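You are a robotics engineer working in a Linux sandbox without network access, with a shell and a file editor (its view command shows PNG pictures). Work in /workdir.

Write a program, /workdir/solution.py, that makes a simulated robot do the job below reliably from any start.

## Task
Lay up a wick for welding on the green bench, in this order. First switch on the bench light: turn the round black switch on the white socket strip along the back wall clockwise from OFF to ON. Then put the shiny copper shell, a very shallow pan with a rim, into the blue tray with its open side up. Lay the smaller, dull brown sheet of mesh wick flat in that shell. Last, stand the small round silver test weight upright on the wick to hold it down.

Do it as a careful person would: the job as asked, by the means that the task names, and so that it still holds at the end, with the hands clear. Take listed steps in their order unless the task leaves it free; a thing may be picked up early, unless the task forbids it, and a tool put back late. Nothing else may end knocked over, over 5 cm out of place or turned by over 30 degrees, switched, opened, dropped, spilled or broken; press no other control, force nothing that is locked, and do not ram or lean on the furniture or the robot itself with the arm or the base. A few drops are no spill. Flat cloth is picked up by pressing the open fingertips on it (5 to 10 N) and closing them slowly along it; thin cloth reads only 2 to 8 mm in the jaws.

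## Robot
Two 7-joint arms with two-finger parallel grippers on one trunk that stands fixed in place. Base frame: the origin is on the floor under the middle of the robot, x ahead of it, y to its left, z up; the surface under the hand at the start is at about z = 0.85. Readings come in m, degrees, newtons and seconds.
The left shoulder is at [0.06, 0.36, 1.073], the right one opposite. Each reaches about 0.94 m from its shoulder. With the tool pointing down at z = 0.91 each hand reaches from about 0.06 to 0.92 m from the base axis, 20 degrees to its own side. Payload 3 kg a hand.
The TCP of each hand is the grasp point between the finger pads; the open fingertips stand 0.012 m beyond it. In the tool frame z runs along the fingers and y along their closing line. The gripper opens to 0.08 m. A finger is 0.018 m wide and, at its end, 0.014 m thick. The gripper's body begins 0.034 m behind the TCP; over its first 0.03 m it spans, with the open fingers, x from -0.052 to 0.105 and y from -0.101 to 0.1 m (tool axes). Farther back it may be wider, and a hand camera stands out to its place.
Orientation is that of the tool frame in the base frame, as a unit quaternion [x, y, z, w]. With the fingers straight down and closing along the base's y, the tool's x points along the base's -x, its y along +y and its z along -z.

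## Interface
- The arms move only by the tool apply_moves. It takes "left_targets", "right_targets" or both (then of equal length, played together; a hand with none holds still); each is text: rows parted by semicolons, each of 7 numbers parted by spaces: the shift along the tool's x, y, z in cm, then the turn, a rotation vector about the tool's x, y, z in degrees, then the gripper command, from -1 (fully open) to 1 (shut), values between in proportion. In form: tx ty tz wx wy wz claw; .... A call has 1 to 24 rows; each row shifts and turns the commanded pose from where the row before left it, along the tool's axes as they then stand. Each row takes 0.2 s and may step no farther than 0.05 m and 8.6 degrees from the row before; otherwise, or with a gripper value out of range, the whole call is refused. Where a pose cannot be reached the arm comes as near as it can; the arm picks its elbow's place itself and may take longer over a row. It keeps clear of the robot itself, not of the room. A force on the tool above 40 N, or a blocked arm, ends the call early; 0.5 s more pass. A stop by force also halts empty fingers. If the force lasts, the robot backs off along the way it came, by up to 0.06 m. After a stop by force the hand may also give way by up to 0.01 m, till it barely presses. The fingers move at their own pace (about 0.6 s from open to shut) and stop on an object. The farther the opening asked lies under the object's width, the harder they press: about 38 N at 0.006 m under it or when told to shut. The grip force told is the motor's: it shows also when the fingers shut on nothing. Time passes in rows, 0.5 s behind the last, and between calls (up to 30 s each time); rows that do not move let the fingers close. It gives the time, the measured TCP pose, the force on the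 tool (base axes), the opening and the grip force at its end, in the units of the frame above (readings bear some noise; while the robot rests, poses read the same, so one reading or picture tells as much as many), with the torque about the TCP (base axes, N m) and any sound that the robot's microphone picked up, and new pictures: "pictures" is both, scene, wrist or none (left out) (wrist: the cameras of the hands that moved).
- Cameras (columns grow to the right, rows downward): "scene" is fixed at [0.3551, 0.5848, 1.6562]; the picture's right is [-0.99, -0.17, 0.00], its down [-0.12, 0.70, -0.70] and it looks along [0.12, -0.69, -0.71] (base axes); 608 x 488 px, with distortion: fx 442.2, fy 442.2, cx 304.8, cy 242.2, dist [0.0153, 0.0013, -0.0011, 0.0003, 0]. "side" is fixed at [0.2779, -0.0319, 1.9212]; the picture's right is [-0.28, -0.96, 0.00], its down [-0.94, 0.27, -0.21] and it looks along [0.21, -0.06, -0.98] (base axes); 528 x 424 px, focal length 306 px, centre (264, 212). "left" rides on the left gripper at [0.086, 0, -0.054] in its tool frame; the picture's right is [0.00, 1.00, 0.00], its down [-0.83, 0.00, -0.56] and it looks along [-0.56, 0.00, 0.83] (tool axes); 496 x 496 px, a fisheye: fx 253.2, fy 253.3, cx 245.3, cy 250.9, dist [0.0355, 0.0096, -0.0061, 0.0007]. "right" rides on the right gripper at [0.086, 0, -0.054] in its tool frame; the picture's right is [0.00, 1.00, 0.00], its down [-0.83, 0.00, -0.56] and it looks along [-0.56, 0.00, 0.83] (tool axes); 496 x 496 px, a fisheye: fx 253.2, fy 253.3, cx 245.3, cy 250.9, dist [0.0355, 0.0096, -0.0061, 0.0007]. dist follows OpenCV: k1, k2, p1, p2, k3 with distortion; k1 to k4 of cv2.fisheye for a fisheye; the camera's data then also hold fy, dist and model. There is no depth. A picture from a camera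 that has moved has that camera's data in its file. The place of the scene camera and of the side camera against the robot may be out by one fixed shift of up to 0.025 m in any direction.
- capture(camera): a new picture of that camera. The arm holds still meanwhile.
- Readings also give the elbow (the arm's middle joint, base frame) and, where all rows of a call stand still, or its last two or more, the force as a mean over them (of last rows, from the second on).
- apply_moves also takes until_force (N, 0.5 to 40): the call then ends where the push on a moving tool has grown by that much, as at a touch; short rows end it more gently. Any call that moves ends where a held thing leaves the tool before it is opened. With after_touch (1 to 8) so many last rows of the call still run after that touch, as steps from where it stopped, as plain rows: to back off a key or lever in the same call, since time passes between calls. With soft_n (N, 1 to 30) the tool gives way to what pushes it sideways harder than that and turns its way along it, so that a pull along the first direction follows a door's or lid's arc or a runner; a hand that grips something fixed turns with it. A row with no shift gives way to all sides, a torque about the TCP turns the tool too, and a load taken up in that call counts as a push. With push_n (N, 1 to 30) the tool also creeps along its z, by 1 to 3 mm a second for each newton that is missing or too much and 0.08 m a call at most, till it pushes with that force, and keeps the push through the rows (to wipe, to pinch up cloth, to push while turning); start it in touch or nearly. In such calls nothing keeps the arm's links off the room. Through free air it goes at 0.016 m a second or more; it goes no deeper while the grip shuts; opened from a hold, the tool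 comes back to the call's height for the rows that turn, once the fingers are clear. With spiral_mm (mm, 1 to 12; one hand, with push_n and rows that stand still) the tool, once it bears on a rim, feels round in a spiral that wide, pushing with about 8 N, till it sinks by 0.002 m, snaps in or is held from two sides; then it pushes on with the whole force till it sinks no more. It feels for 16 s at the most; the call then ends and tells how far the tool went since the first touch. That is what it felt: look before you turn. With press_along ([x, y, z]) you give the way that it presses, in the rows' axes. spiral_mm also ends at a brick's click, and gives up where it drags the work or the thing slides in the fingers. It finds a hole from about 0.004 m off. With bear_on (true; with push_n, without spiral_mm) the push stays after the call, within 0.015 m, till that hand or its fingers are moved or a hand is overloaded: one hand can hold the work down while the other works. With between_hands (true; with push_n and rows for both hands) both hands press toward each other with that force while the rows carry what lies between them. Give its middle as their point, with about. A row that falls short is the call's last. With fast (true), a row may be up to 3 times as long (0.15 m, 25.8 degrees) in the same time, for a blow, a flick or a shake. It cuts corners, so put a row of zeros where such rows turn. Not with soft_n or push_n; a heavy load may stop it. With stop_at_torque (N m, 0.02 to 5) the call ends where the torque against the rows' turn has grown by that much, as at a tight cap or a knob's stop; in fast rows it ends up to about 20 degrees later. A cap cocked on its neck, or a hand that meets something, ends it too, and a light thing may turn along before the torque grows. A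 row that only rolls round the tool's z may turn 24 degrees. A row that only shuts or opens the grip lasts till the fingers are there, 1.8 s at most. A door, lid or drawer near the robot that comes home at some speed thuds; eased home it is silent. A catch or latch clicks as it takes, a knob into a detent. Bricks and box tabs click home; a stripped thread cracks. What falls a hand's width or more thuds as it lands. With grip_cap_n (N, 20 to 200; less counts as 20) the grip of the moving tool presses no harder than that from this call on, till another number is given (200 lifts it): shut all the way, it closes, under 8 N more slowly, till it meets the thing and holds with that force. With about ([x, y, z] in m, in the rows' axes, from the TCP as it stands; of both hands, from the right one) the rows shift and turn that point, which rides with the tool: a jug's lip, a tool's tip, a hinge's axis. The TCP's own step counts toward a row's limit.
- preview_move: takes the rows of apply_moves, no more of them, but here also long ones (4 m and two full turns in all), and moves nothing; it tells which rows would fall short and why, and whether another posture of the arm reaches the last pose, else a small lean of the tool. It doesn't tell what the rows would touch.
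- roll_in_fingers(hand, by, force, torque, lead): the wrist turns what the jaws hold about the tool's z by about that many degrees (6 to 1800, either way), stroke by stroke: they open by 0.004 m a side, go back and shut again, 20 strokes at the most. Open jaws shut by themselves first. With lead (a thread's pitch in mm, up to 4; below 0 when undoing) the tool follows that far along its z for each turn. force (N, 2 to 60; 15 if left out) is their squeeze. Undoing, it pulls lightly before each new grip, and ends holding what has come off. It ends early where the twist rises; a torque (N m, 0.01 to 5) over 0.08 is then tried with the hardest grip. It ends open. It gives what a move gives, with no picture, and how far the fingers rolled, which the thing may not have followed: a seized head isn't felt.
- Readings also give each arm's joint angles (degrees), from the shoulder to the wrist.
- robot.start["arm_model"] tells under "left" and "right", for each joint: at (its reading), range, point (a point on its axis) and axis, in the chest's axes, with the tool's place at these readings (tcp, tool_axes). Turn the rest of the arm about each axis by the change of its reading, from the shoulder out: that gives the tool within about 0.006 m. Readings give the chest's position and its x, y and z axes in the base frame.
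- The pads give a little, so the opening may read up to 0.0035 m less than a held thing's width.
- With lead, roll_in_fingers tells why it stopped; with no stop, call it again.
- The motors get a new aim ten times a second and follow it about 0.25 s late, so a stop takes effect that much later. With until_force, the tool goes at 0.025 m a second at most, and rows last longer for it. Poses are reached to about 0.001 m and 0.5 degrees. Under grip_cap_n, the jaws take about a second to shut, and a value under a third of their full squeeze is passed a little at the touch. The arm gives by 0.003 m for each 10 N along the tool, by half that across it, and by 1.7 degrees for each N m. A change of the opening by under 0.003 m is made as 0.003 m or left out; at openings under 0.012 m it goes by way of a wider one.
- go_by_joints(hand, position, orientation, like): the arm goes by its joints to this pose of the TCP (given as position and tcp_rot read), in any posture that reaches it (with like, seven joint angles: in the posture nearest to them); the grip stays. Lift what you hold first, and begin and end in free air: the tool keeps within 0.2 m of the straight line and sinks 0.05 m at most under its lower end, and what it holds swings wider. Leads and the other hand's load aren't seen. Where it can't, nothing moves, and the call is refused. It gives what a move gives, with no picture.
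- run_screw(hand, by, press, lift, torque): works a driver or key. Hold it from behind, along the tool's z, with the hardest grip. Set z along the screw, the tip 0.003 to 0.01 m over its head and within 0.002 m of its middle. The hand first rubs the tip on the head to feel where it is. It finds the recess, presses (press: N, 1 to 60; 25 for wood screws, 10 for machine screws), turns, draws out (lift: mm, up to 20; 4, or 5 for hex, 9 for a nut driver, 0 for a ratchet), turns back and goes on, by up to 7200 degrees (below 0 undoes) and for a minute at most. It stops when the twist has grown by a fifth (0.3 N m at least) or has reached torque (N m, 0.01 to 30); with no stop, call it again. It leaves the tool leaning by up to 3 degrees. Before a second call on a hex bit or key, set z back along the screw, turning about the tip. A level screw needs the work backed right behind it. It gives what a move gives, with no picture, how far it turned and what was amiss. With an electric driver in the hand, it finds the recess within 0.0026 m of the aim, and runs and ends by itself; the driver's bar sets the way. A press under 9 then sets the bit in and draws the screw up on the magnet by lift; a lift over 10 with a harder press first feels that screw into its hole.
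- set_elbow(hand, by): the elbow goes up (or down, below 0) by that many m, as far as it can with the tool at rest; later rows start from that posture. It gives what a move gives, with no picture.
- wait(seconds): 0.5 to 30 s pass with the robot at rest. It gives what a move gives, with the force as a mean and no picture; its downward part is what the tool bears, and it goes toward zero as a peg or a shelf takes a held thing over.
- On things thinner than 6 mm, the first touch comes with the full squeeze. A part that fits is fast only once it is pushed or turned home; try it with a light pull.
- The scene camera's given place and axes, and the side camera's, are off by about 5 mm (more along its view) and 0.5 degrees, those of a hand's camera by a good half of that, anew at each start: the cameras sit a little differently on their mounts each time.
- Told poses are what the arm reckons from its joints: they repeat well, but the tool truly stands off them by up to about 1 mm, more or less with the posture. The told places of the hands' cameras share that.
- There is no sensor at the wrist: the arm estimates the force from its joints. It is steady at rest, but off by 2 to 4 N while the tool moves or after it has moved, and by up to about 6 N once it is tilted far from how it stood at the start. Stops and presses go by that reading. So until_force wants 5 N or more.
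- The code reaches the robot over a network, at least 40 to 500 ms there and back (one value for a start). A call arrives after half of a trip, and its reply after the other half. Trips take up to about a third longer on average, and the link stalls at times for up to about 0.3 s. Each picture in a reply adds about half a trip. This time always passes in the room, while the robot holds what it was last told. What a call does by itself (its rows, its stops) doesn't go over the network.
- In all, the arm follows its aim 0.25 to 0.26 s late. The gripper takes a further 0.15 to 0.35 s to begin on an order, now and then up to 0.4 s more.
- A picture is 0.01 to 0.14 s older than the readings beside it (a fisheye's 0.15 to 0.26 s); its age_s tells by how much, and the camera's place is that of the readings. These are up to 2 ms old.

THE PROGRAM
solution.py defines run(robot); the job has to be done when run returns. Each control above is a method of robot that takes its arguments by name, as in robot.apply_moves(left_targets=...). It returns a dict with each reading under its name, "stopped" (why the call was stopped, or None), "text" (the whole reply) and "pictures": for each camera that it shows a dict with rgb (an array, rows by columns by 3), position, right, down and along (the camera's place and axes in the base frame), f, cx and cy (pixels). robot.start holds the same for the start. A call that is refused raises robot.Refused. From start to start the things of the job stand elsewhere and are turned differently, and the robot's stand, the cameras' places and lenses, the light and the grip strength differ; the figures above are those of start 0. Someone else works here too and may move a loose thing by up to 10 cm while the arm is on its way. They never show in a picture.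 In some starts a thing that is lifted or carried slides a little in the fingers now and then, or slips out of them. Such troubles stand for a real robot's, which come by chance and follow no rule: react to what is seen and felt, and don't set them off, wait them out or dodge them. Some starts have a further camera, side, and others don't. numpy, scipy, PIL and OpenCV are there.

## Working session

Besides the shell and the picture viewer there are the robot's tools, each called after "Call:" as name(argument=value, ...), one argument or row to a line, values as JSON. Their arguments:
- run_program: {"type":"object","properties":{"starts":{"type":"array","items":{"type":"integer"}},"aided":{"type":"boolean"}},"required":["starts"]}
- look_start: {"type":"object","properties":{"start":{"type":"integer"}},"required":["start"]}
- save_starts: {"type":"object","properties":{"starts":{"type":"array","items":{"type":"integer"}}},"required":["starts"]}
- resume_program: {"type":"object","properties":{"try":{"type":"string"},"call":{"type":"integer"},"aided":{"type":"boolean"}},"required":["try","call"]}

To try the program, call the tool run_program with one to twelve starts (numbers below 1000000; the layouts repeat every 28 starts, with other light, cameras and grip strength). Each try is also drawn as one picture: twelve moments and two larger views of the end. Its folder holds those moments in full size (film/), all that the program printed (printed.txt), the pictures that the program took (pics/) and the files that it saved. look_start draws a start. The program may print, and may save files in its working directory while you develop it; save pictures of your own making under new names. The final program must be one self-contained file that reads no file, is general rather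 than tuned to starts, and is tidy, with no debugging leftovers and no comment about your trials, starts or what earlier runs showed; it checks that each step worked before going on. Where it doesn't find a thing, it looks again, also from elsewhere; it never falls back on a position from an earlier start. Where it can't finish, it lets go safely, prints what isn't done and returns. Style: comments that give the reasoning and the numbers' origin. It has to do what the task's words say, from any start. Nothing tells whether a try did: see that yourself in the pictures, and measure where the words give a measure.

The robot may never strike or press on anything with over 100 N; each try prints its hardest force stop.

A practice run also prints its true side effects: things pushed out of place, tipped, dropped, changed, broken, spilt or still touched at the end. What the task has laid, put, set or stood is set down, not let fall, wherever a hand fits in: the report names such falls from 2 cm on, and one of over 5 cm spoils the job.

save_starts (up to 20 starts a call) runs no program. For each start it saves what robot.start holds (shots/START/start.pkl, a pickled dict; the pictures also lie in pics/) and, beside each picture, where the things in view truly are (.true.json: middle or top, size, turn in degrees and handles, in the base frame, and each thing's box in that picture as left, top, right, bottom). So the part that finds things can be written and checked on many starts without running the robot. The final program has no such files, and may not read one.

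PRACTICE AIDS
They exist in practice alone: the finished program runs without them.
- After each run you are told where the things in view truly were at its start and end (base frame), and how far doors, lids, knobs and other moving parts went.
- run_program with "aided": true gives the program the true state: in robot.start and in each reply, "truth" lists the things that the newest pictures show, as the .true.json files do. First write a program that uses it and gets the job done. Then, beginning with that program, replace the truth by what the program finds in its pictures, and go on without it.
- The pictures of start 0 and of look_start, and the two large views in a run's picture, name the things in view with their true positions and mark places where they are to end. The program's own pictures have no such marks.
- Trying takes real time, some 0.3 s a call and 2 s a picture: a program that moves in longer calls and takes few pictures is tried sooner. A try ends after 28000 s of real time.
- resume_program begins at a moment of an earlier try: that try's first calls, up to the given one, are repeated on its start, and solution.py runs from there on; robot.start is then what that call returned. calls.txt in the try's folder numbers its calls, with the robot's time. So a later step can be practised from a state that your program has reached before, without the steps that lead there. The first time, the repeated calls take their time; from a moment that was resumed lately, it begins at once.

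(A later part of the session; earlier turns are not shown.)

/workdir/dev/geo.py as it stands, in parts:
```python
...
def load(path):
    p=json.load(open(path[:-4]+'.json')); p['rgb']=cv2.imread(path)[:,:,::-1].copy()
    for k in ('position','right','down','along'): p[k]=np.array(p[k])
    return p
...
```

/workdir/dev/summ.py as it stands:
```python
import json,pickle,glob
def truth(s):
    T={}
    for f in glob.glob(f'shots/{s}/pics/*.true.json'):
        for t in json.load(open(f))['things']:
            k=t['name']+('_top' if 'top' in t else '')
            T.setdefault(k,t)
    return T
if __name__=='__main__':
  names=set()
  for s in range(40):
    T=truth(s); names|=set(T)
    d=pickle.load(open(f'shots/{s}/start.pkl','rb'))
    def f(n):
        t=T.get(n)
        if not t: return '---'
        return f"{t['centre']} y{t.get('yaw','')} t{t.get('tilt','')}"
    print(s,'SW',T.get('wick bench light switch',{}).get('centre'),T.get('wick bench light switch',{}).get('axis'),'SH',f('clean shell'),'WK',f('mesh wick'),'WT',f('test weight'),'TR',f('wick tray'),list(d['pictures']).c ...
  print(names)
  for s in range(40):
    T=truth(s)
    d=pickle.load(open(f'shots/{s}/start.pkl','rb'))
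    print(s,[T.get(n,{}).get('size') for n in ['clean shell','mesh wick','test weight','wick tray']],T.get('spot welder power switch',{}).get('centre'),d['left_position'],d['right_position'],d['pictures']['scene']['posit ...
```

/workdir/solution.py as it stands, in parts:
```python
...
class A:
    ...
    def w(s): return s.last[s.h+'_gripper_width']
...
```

```bash
cd /workdir && df -h . | tail -1 && mkdir -p src && cat > src/a_head.py <<'E'
"""Lay up a wick for welding: light on, shell into the tray, wick into the shell, weight on the wick.

Everything is found with the two wrist cameras. Each thing is measured again right before it is gripped or
covered, and each step is checked in a new picture before the next one begins. Lengths are in metres, angles
in degrees, places in the robot's base frame.
"""
import itertools
from dataclasses import dataclass, replace

import cv2
import numpy as np
from scipy import ndimage
from scipy.optimize import least_squares
from scipy.spatial.transform import Rotation

BENCH = 0.850  # height of the bench top
TIP = 0.012  # the fingertips stand this far beyond the TCP
OPEN = 0.080  # full opening of the jaws
UP = np.array([0.0, 0.0, 1.0])


class Trouble(Exception):
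    """A step has gone wrong, or can't be done as planned."""


def turn(axis, degrees):
    return Rotation.from_euler(axis, degrees, degrees=True).as_matrix()


def stance(yaw, pitch=90.0, roll=0.0):
    """Tool axes with the fingers `pitch` below the level, heading `yaw`, rolled clockwise by `roll`."""
    return turn("z", yaw) @ turn("y", pitch - 90) @ np.diag([-1.0, 1.0, -1.0]) @ turn("z", roll)


def wrap(degrees, period=360.0):
    return (degrees + period / 2) % period - period / 2


def disc(radius):
    span = np.arange(-int(radius), int(radius) + 1)
    return (np.hypot(*np.meshgrid(span, span)) <= radius).astype(np.uint8)


E
cat > src/b_view.py <<'E'
# ---------------------------------------------------------------------------------------------- pictures

# Outline of one black finger pad with the jaws fully open, in pixels from the picture's centre, for a camera
# that sits exactly as drawn. The other pad is its mirror image. The pads' middles are 0.09 m apart.
PAD_OUTLINE = np.array([(116.4, 66.9), (95.8, 69.1), (93.4, 73.6), (94.0, 77.4), (90.0, 82.1), (88.8, 87.6),
                        (89.2, 95.4), (90.6, 100.1), (94.6, 104.1), (93.1, 109.4), (97.1, 121.0), (114.5, 119.5),
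                        (129.5, 95.2), (119.4, 70.4)])
PAD_MIDDLE = np.array([107.0, 94.0])
PAD_SPAN = 0.09


class View:
    """One picture of a wrist camera, with its fisheye model."""

    def __init__(self, picture):
        self.rgb = picture["rgb"].astype(np.float32)
        self.origin = np.array(picture["position"], float)
        self.axes = np.array([picture["right"], picture["down"], picture["along"]], float).T
        self.focal = np.array([picture["f"], picture["fy"]])
        self.centre = np.array([picture["cx"], picture["cy"]])
        self.lens = [*picture["dist"][::-1], 1.0]

    def project(self, points):
        local = (points - self.origin) @ self.axes
        off_axis = np.linalg.norm(local[..., :2], axis=-1) + 1e-12
        angle = np.arctan2(off_axis, local[..., 2])
        scale = angle * np.polyval(self.lens, angle ** 2) / off_axis
        return local[..., :2] * scale[..., None] * self.focal + self.centre

    def ray(self, pixel):
        flat = (pixel - self.centre) / self.focal
        angle = bent = np.linalg.norm(flat) + 1e-12
        for _ in range(6):
            angle = bent / np.polyval(self.lens, angle ** 2)
        return self.axes @ np.append(flat / bent * np.sin(angle), np.cos(angle))

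    def sample(self, image, points):
        """The values of an image of this view at a grid of points in the room."""
        pixels = self.project(points).astype(np.float32)
        return cv2.remap(image, pixels, None, cv2.INTER_LINEAR, borderMode=cv2.BORDER_CONSTANT)

    def mount_error(self):
        """How far the camera sits off its told place, in its own axes, judged by where the open pads appear."""
        grey = self.rgb.mean(axis=2)
        body = np.median(grey[445:470, 200:300])  # the gripper's grey body fills the bottom of the picture
        light = np.clip(grey / body, 0.2, 0.5).astype(np.float32)
        zoom, half, search = 4, 34, 24  # the search covers 10 mm, about four times the usual error
        pad = np.zeros((2 * half * zoom + 1,) * 2, np.uint8)
        cv2.fillPoly(pad, [np.round((PAD_OUTLINE - PAD_MIDDLE + half) * zoom).astype(np.int32)], 1)
        inner = pad - cv2.erode(pad, disc(4 * zoom))
        outer = cv2.dilate(pad, disc(4 * zoom)) - pad
        template = (outer / outer.sum() - inner / inner.sum()).astype(np.float32)
        span = np.arange(-(half + search) * zoom, (half + search) * zoom + 1) / zoom
        told, seen = [], []
        for mirror in ([-1, 1], [1, 1]):
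            grid = self.centre + mirror * (PAD_MIDDLE + np.stack(np.meshgrid(span, span), axis=-1))
            patch = cv2.remap(light, grid.astype(np.float32), None, cv2.INTER_LINEAR)
            _, contrast, _, best = cv2.minMaxLoc(cv2.matchTemplate(patch, template, cv2.TM_CCORR))
            if contrast < 0.17:  # of 0.3 at best: the pad stands against something as dark as itself
                return None
            for rays, offset in ((told, 0), (seen, np.array(best) / zoom - search)):
                ray = self.ray(self.centre + mirror * (PAD_MIDDLE + offset)) @ self.axes
                rays.append(ray / ray[2])
        told, seen = ((a + b) / 2 * PAD_SPAN / (b[0] - a[0]) for a, b in (told, seen))
        return told - seen


def crossing(lines):
    """The point nearest to all lines (origin, direction), and how far the farthest of them passes from it."""
    across = [np.eye(3) - np.outer(direction, direction) for _, direction in lines]
    point = np.linalg.lstsq(sum(across), sum(a @ origin for a, (origin, _) in zip(across, lines)), rcond=None)[0]
    return point, max(np.linalg.norm(a @ (point - origin)) for a, (origin, _) in zip(across, lines))


E
cat > src/c_knob.py <<'E'
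# ---------------------------------------------------------------------------------------------- the switch, seen

KNOB_RADIUS = 0.0175
KNOB_FRONT = 0.028  # the bar of the knob stands this far proud of the socket strip
KNOB_BODY = 0.010  # and its round body, whose outline is seen, this far on average


def knob_candidates(view):
    """Lines of sight to round black spots on a bright ground, each with its angular radius and roundness."""
    grey = cv2.GaussianBlur(view.rgb.mean(axis=2), (0, 0), 0.7)
    ground = cv2.morphologyEx(grey, cv2.MORPH_CLOSE, disc(17))
    dark = (grey < 0.45 * ground) & (ground > 0.4 * np.percentile(grey, 98))
    found = []
    for outline in cv2.findContours(dark.astype(np.uint8), cv2.RETR_EXTERNAL, cv2.CHAIN_APPROX_NONE)[0]:
        middle, radius = cv2.minEnclosingCircle(outline)
        roundness = cv2.contourArea(cv2.convexHull(outline)) / (np.pi * radius ** 2 + 1e-9)
        if radius > 4 and roundness > 0.55:  # the black plug on the strip hangs together with its cord
            found.append(((view.origin, view.ray(np.array(middle))), radius / view.focal[0], roundness))
    return found


def find_knobs(views):
    """Places on the back wall where two views agree on a spot of the knob's size, the roundest first."""
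    found = []
    for first, second in itertools.combinations([knob_candidates(view) for view in views], 2):
        for pair in itertools.product(first, second):
            point, miss = crossing([line for line, _, _ in pair])
            radii = [angle * np.linalg.norm(point - line[0]) for line, angle, _ in pair]
            on_wall = 0.75 < point[0] < 1.15 and abs(point[1]) < 0.45 and 0.1 < point[2] - BENCH < 0.35
            if on_wall and miss < 0.006 and all(0.75 < radius / KNOB_RADIUS < 1.4 for radius in radii):
                found.append((sum(roundness for _, _, roundness in pair), point + [KNOB_BODY, 0, 0]))
    return [point for _, point in sorted(found, key=lambda item: -item[0])]


def read_knob(view, foot):
    """Reads a close view of the knob whose foot on the strip is about at `foot`.

    Gives the lines of sight to the middle of its body and to its white pointer, and the pointer's slant:
    about -45 at OFF (up and left), +45 at ON.
    """
    step, half = 0.0004, 110
    span = np.arange(-half, half + 1) * step
    right, down = np.meshgrid(span, span)
    wall = foot + np.stack([np.full_like(right, -KNOB_BODY), -right, -down], axis=-1)
    grey = view.sample(view.rgb, wall).mean(axis=2)
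    strip = np.percentile(grey, 80)
    shape = ndimage.binary_fill_holes(cv2.morphologyEx((grey < 0.4 * strip).astype(np.uint8), cv2.MORPH_CLOSE, disc(4)))
    body = cv2.morphologyEx(shape.astype(np.uint8), cv2.MORPH_OPEN, disc(0.75 * KNOB_RADIUS / step))
    if not 0.7 < body.sum() * step ** 2 / (np.pi * KNOB_RADIUS ** 2) < 1.5:
        raise Trouble("no round knob in the close view")
    marks = cv2.morphologyEx(grey, cv2.MORPH_TOPHAT, disc(7)) * ndimage.binary_erosion(shape, iterations=2)
    labels, count = ndimage.label(marks > 0.5 * marks.max())
    best = None
    for label in range(1, count + 1):
        mark = marks * (labels == label)
        spread = np.cov([right.ravel(), -down.ravel()], aweights=mark.ravel(), bias=True)
        variances, directions = np.linalg.eigh(spread)
        width, length = np.sqrt(12 * np.abs(variances))
        if 0.008 < length < 0.017 and 0.0015 < width < 0.005 and (best is None or mark.sum() > best[0].sum()):
            best = mark, wrap(np.degrees(np.arctan2(*directions[:, 1])), 180)
    if best is None:
        raise Trouble("no pointer on the knob")
    sights = [np.average(wall.reshape(-1, 3), axis=0, weights=w.ravel()) - view.origin for w in (body, best[0])]
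    return [(view.origin, sight / np.linalg.norm(sight)) for sight in sights], best[1]


E
cat > src/e_arm.py <<'E'
# ---------------------------------------------------------------------------------------------- the arms

class Arm:
    """One arm with its gripper and wrist camera."""

    def __init__(self, robot, side):
        self.robot, self.side = robot, side
        self.sign = 1 if side == "right" else -1  # the left arm's joints count as the mirror image
        self.shoulder = np.array(robot.start["chest position"]) + [0.06, -0.36 * self.sign, 0]
        self.claw = -1.0
        self.mount_errors = []
        self.read(robot.start)
        self.view(robot.start)

    def read(self, reply):
        self.position = np.array(reply[self.side + "_position"])
        self.axes = Rotation.from_quat(reply[self.side + "_tcp_rot"]).as_matrix()
        self.width = reply[self.side + "_gripper_width"]
        self.joints = np.array(reply[self.side + "_joint angles"])
        return reply

    def view(self, reply):
        """This hand's picture in a reply, with the camera put where it truly sits."""
        view = View(reply["pictures"][self.side])
        if self.width > OPEN - 0.0005 and len(self.mount_errors) < 7:
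            error = view.mount_error()
            if error is not None:
                self.mount_errors.append(error)
        if self.mount_errors:
            view.origin += view.axes @ np.median(self.mount_errors, axis=0)
        return view

    def look(self):
        return self.view(self.robot.capture(camera=self.side))

    def play(self, rows, **options):
        """Plays rows of shift (m) and turn (degrees), 24 to a call, until they end or a call is stopped."""
        lines = [" ".join(f"{value:.4f}" for value in (*np.multiply(row[:3], 100), *row[3:], self.claw)) for row in rows]
        for first in range(0, len(lines), 24):
            options[self.side + "_targets"] = "; ".join(lines[first:first + 24])
            reply = self.read(self.robot.apply_moves(**options))
            if reply["stopped"]:
                break
        return reply

    def glide(self, position, axes=None, step=0.03, **options):
        """Moves the TCP along a straight line, by `step` a row."""
        shift = np.asarray(position) - self.position
        spin = Rotation.from_matrix(self.axes.T @ (self.axes if axes is None else axes)).as_rotvec(degrees=True)
        count = int(max(np.linalg.norm(shift) / step, np.linalg.norm(spin) / 8)) + 1
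        frames = self.axes @ Rotation.from_rotvec(np.outer(np.arange(count) / count, spin), degrees=True).as_matrix()
        return self.play([[*shift @ frame / count, *spin / count] for frame in frames], **options)

    def jump(self, position, axes, like):
        """Goes through free air by the joints, ending in the posture nearest to `like`."""
        try:
            reply = self.robot.go_by_joints(hand=self.side, position=np.asarray(position, float).tolist(),
                                            orientation=Rotation.from_matrix(axes).as_quat().tolist(),
                                            like=np.asarray(like, float).tolist())
        except self.robot.Refused as refusal:
            raise Trouble(f"the {self.side} arm can't get there: {refusal}") from None
        if self.read(reply)["stopped"]:
            raise Trouble(f"the {self.side} arm was stopped: {reply['stopped']}")

    def open(self, width=OPEN):
        self.claw = 1 - 2 * width / OPEN
        self.play([[0] * 6])

    def shut(self, force):
        self.claw = 1.0
        self.play([[0] * 6], grip_cap_n=force)


E
cat > src/f_switch.py <<'E'
# ---------------------------------------------------------------------------------------------- the switch, turned

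# How each hand comes at the knob: pitch, yaw, roll, and a posture in which the wrist passes 2 cm or more
# from the welder's box. The left wrist can only make the quarter turn with its camera on top.
KNOB_STANCES = {"left": (12, -10, 180, [38, 72, -52, 48, -35, -10, -93]),
                "right": (20, -6, 0, [50, 82, -75, 50, 50, 15, 25])}
CAMERA_IN_TOOL = np.array([0.086, 0.0, -0.054])


def inspect_knob(arm, foot, offset):
    """Reads the knob with the camera at `offset` from its foot, looking from under the fingers."""
    *_, roll, like = KNOB_STANCES[arm.side]
    axes = stance(-6, 25)
    arm.jump(foot + offset - axes @ CAMERA_IN_TOOL, axes, [*like[:6], like[6] + roll])
    return read_knob(arm.look(), foot)


def measure_knob(arm, foot):
    """The knob's foot on the strip and its pointer's slant, from three close views."""
    pointers = []
    for offset in ([-0.26, 0, 0.07], [-0.19, 0.06, 0.02], [-0.17, 0, 0]):
        ((origin, sight), pointer), slant = inspect_knob(arm, foot, offset)
        pointers.append(pointer)
        if len(pointers) == 3:  # the pointer gives the depth, the view along the axis gives the middle
            point, miss = crossing(pointers)
            if miss > 0.002:
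                raise Trouble("the views of the pointer don't agree")
            foot = point + [KNOB_FRONT, 0, 0]
        foot = origin + sight * (foot[0] - KNOB_BODY - origin[0]) / sight[0] + [KNOB_BODY, 0, 0]
    return foot, slant


def turn_knob(arm, foot, slant):
    """Grips the knob's bar, 9 mm thick, and turns it from `slant` clockwise to its stop at ON."""
    pitch, yaw, roll, like = KNOB_STANCES[arm.side]
    forward = stance(yaw, pitch)[:, 2]
    grip = foot + [0.008 - KNOB_FRONT, 0, 0] - TIP * forward  # fingertips 8 mm down the bar, 6 short of the body

    def stand_off(back, up, twist):
        arm.jump(grip - back * forward + up * UP, stance(yaw, pitch, roll + twist),
                 [*like[:6], like[6] + arm.sign * twist])

    arm.open(0.026)
    stand_off(0.06, 0.04, slant)
    stand_off(0.02, 0, slant)
    arm.glide(grip, stance(yaw, pitch, roll + slant), step=0.002, until_force=8)
    try:
        if (grip - arm.position) @ forward > 0.006:
            raise Trouble("the fingers didn't get over the knob's bar")
        arm.shut(20)
        if not 0.005 < arm.width < 0.014:
            raise Trouble("the jaws didn't close on the knob's bar")
        sweep = 49 - slant  # 4 degrees past ON make up for the give of pads and wrist
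        arm.play([[0, 0, 0, 0, 0, sweep / 24]] * 24, stop_at_torque=0.9)
    finally:
        arm.open(0.026)
        arm.glide(arm.position - 0.015 * forward + 0.003 * UP, step=0.005)
        arm.glide(arm.position - 0.02 * forward + 0.04 * UP, step=0.01)
        stand_off(0.07, 0.06, 0)


def switch_on(arms):
    """Finds the light switch and turns it on. Gives its foot on the strip."""
    views = []
    for x, y, z in ((0.55, 0.17, 1.25), (0.60, 0.24, 1.20), (0.48, 0.14, 1.30)):
        for arm in arms:
            arm.jump([x, -arm.sign * y, z], stance(arm.sign * 12, 50), [20, -10, 10, 120, 0, 35, 20])
            views.append(arm.look())
        for foot in find_knobs(views)[:2]:
            # The left arm keeps farther from the welder, so it does the work wherever it reaches.
            arm, other = arms if np.linalg.norm(foot - arms[0].shoulder) < 0.968 else arms[::-1]
            park(other)
            try:
                for _ in range(3):
                    foot, slant = measure_knob(arm, foot)
                    if slant < 35:
                        turn_knob(arm, foot, slant)
                        _, slant = inspect_knob(arm, foot, [-0.17, 0, 0])
                    if slant > 35:
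                        return foot
            except Trouble as trouble:
                print("At the switch:", trouble)
            finally:
                arm.open()
                arm.jump([0.55, -arm.sign * 0.2, 1.25], stance(0, 70), [20, -10, 10, 120, 0, 55, 20])
    raise Trouble("the light switch could not be turned on")


def park(arm):
    arm.jump([0.36, -arm.sign * 0.40, 1.22], stance(0), [-5, -35, 0, 135, 0, 80, -5])


E
cat > src/z_collect.py <<'E'
def run(robot):
    arms = [Arm(robot, "left"), Arm(robot, "right")]
    foot = switch_on(arms)
    print("FOOT", foot, T('wick bench light switch').get('pivot'), T('wick bench light switch').get('now'), [np.round(np.array(a.mount_errors)*1000,1).tolist() for a in arms])
    for arm in arms:
        arm.jump([0.38, -arm.sign * 0.2, 1.12], stance(0), [25, -30, 0, 140, 0, 70, 25]); 
    for arm in arms: arm.look()
    for name in ('test weight','clean shell','mesh wick'):
        c=np.array(T(name)['centre']); arm,other = arms if c[1]>0 else arms[::-1]
        park(other)
        az=np.degrees(np.arctan2(*(c-arm.shoulder)[1::-1]))*arm.sign
        arm.jump([c[0],c[1],1.06],stance(0),[az,-15,0,130,0,70,az]); arm.look()
        if name=='test weight':
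            for z in (0.98,0.93):
                arm.glide([c[0],c[1],z],stance(0)); arm.look()
            arm.glide([c[0],c[1],1.06],stance(0))
E
cat > dev/wrap.py <<'E'

# ------------------------------------------------------------------ dev wrapper
import pickle as _pk, time as _time
np.set_printoptions(precision=4,suppress=True,linewidth=200)
_TR={}; _LOG=[]; _VERB=True
def T(name): return _TR.get(name,{})
class _Proxy:
    def __init__(s,r):
        s._r=r; s.Refused=r.Refused; s.start=s._note('start',{},r.start)
    def _note(s,n,kw,rep):
        for t in rep.get('truth',[]) or []:
            if 'centre' in t: _TR[t['name']]=t
        d={k:v for k,v in rep.items() if k not in('pictures','arm_model')}; d['pics']=list(rep.get('pictures') or {}); d['call']=n; d['kw']=kw; d['known']=dict(_TR); _LOG.append(d)
        if _VERB and n not in('capture','start','preview_move'):
            h=kw.get('hand') or ('left' if 'left_targets' in kw else 'right')
            extra=[l[:90] for l in rep['text'].split('\n') if l and not l.startswith(('left_','right_','chest','clock','left joints','right joints'))]
            print(f"  [{len(_LOG)-1}] {rep['clock']:.0f} {n[:5]} {h[0]} {np.array(rep[h+'_position'])} F{np.round(rep[h+'_ft_force']).astype(int)} w{rep[h+'_gripper_width']:.4f} q{np.round(rep[h+'_joint angles']).astype(int)}",*extra)
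        return {k:v for k,v in rep.items() if k!='truth'}
    def __getattr__(s,n):
        f=getattr(s._r,n)
        return lambda **kw: s._note(n,kw,f(**kw))
_run=run
def run(robot):
    try: _run(_Proxy(robot))
    finally: _pk.dump(_LOG,open('log.pkl','wb'))
E
cat src/a_head.py src/b_view.py src/c_knob.py src/e_arm.py src/f_switch.py src/z_collect.py dev/wrap.py > solution.py
cat > dev/t13.py <<'E'
import sys,pickle; sys.path.insert(0,'.'); sys.path.insert(0,'dev')
from solution import *
from summ import truth
for s in range(40):
    d=pickle.load(open(f'shots/{s}/start.pkl','rb')); V=[]; E=[]
    for h in ('left','right'):
        v=View(d['pictures'][h]); e=v.mount_error(); E.append(None if e is None else (e*1000).round(1))
        if e is not None: v.origin+=v.axes@e
        V.append(v)
    t=truth(s)['wick bench light switch']['pivot']
    print(s,*E,[((k-t)*1000).round() for k in find_knobs(V)])
E
python3 dev/t13.py
```

```text
/dev/vda        252G  1.7G   80G   2% /
0 [-3.6 -1.5  4.2] [-1.7  2.1  3.3] [array([ 1.,  0., -5.])]
1 [ 4.2 -1.  -0.5] [0.5 0.9 1.6] []
2 [-0.5  0.5  3.2] [ 0.8  2.9 -0.5] []
3 [ 2.1 -0.4 -1.3] [2.1 2.7 0.7] []
4 None [-1.7 -0.8  1. ] [array([ 9.,  1., -9.])]
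5 [ 1.5  1.4 -0. ] [-3.3  2.8  1. ] []
6 [-2.2 -1.3  2.8] [ 0.4 -2.3  4. ] []
7 [-1.6  3.2  0.8] [ 1.1 -1.3  1.5] []
8 [1.5 1.1 1. ] [-1.1  1.3 -1.9] [array([-3., -1.,  1.])]
9 [-4.3 -5.4  3.7] None []
10 [1.8 2.  2.8] [ 1.   1.8 -4. ] []
11 [ 2.4 -0.4  0.9] [ 2.6  2.5 -0.4] []
12 [ 1.8  2.4 -0.1] None []
13 [-0.4 -0.7 -3.1] [0.1 3.1 1.3] [array([ 3., -1., -4.])]
14 [-0.  -0.3 -5.9] [-1.6 -1.4 -0.2] []
15 [ 2.2 -0.5 -1. ] [ 1.  -0.   1.2] []
16 [-1.3 -1.9  3.3] [-1.2 -1.9  6.8] []
17 [ 1.4 -0.2 -2. ] None []
18 [-3.   3.1 -0.9] [ 2.4 -0.7 -8.4] []
19 [ 2.1 -1.7 -1. ] None []
20 [-1.5  2.8 -0.4] [-0.3  3.8 -2.2] [array([-1.,  0., -3.])]
21 [ 0.6 -1.7 -0.4] [-2.8  1.  -1.1] []
22 None None []
23 [ 4.1 -0.4  5.8] [ 2.2  3.5 -0.7] []
24 [-1.6 -5.2 -1.1] None []
25 [-2.4  0.3 -3.2] [-0.5 -0.5  1.6] []
26 [-0.6 -1.3  1.1] [-0.1  0.7 -2.1] []
27 [-0.4  3.5 -3.8] None []
28 [-2.4  1.4 -1.5] None []
29 [-2.6 -0.9  4.9] None []
30 [ 0.8 -0.9  4.1] [ 2.8 -0.9  6.1] [array([-2., -0.,  2.])]
31 [-0.4  2.   2.2] None []
32 [ 0.8 -1.4  2.7] [2.1 2.5 3.2] []
33 [ 1.4  0.8 -2.5] [-3.3  2.3 -3.6] []
34 [ 2.8 -3.8 -1. ] [ 1.  -2.8  4. ] []
35 [-2.  -3.2 -1.6] None [array([ 8., -4., -7.])]
36 None [ 1.3 -0.8  0.6] []
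37 [ 4.4 -0.4 -3.4] [-0.5 -2.1  1. ] []
38 [-1.   1.3 -1.1] [-0.9  0.6  0.4] []
39 [ 2.6 -1.8 -1.8] [ 1.8 -1.6 -1. ] []
```

```bash
cd /workdir && python3 - <<'E'
import sys; sys.path.insert(0,'dev')
from summ import truth
for s in range(28):
    T=truth(s); f=lambda n:(T[n]['centre'][:2],T[n]['yaw']) if n in T else None
    print(s,T['wick bench light switch']['pivot'][:2],'SH',f('clean shell'),'WK',f('mesh wick'),'WT',T['test weight']['centre'][:2],'TR',f('wick tray'))
E
```

```text
0 [0.94, -0.02] SH ([0.401, -0.214], 152.0) WK ([0.272, 0.112], 158.0) WT [0.303, 0.026] TR ([0.47, 0.019], -115.0)
1 [0.94, -0.02] SH ([0.302, -0.047], -10.0) WK ([0.315, -0.151], -42.0) WT [0.257, 0.145] TR ([0.457, -0.005], 95.0)
2 [0.94, 0.03] SH ([0.4, -0.141], -108.0) WK ([0.436, -0.006], -177.0) WT [0.291, 0.099] TR ([0.496, 0.205], 44.0)
3 [0.94, 0.03] SH ([0.272, -0.128], -73.0) WK ([0.398, 0.278], -86.0) WT [0.266, 0.095] TR None
4 [0.94, 0.03] SH ([0.427, -0.253], 73.0) WK ([0.28, 0.131], -72.0) WT [0.473, 0.249] TR ([0.501, 0.073], -65.0)
5 [0.94, -0.02] SH ([0.316, -0.227], -1.0) WK ([0.351, 0.144], -178.0) WT [0.324, 0.22] TR ([0.502, 0.122], -108.0)
6 [0.94, -0.07] SH ([0.413, -0.42], -160.0) WK ([0.424, -0.189], -129.0) WT [0.339, 0.199] TR ([0.509, 0.025], 2.0)
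7 [0.99, -0.07] SH ([0.337, -0.393], -81.0) WK ([0.432, -0.089], 0.0) WT [0.507, -0.038] TR ([0.544, 0.139], -148.0)
8 [0.94, -0.02] SH ([0.394, -0.194], -79.0) WK ([0.317, 0.062], 161.0) WT [0.263, -0.019] TR ([0.475, -0.008], -103.0)
9 [0.94, -0.02] SH ([0.402, -0.258], 33.0) WK ([0.343, -0.062], -24.0) WT [0.272, 0.122] TR ([0.493, 0.143], -71.0)
10 [0.94, 0.03] SH ([0.5, -0.188], -108.0) WK ([0.349, -0.101], -47.0) WT [0.402, 0.266] TR ([0.504, 0.062], -95.0)
11 [0.94, -0.02] SH ([0.445, -0.198], -95.0) WK ([0.266, -0.158], 174.0) WT [0.357, -0.026] TR ([0.433, 0.182], 29.0)
12 [0.94, -0.02] SH ([0.48, -0.335], 21.0) WK ([0.472, -0.077], -110.0) WT [0.302, 0.179] TR ([0.459, 0.101], 92.0)
13 [0.94, -0.07] SH ([0.431, -0.046], -173.0) WK ([0.409, -0.184], -103.0) WT [0.497, 0.023] TR ([0.489, 0.166], 89.0)
14 [0.94, -0.07] SH ([0.463, -0.381], 10.0) WK ([0.285, -0.134], 90.0) WT [0.434, -0.07] TR ([0.465, 0.123], -106.0)
15 [0.94, -0.02] SH ([0.277, -0.155], 100.0) WK ([0.329, -0.054], 44.0) WT [0.323, 0.024] TR ([0.487, 0.16], 167.0)
16 [0.94, -0.02] SH ([0.434, -0.219], -64.0) WK ([0.271, 0.063], 60.0) WT [0.321, 0.2] TR ([0.44, 0.011], 108.0)
17 [0.94, -0.02] SH ([0.423, -0.336], -178.0) WK ([0.366, -0.106], -7.0) WT [0.242, -0.04] TR ([0.454, 0.216], -168.0)
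18 [0.94, -0.07] SH ([0.342, -0.387], -129.0) WK ([0.357, -0.218], -98.0) WT [0.304, 0.139] TR ([0.469, 0.029], 115.0)
19 [0.94, -0.07] SH ([0.439, -0.323], 14.0) WK ([0.321, 0.04], 14.0) WT [0.298, 0.17] TR None
20 [0.94, -0.07] SH ([0.343, -0.42], 67.0) WK ([0.324, -0.175], 134.0) WT [0.391, 0.186] TR ([0.5, -0.049], -80.0)
21 [0.99, -0.07] SH ([0.517, -0.286], -127.0) WK ([0.313, -0.05], -61.0) WT [0.324, 0.075] TR None
22 [0.94, -0.02] SH ([0.314, -0.087], -90.0) WK ([0.474, 0.199], -152.0) WT [0.358, 0.213] TR None
23 [0.94, -0.02] SH ([0.313, -0.322], -139.0) WK ([0.273, -0.03], -147.0) WT [0.335, 0.096] TR None
24 [0.94, -0.02] SH ([0.444, -0.19], 107.0) WK ([0.301, 0.012], -58.0) WT [0.277, 0.156] TR ([0.509, 0.147], 92.0)
25 [0.94, 0.03] SH ([0.416, -0.172], 177.0) WK ([0.264, 0.271], -42.0) WT [0.469, 0.293] TR ([0.384, 0.094], 18.0)
26 [0.94, 0.03] SH ([0.33, -0.317], 74.0) WK ([0.274, -0.016], -61.0) WT [0.382, 0.239] TR ([0.472, -0.136], -86.0)
27 [0.94, -0.07] SH ([0.45, -0.178], 164.0) WK ([0.302, -0.112], 46.0) WT [0.338, 0.105] TR ([0.507, 0.16], 158.0)
```

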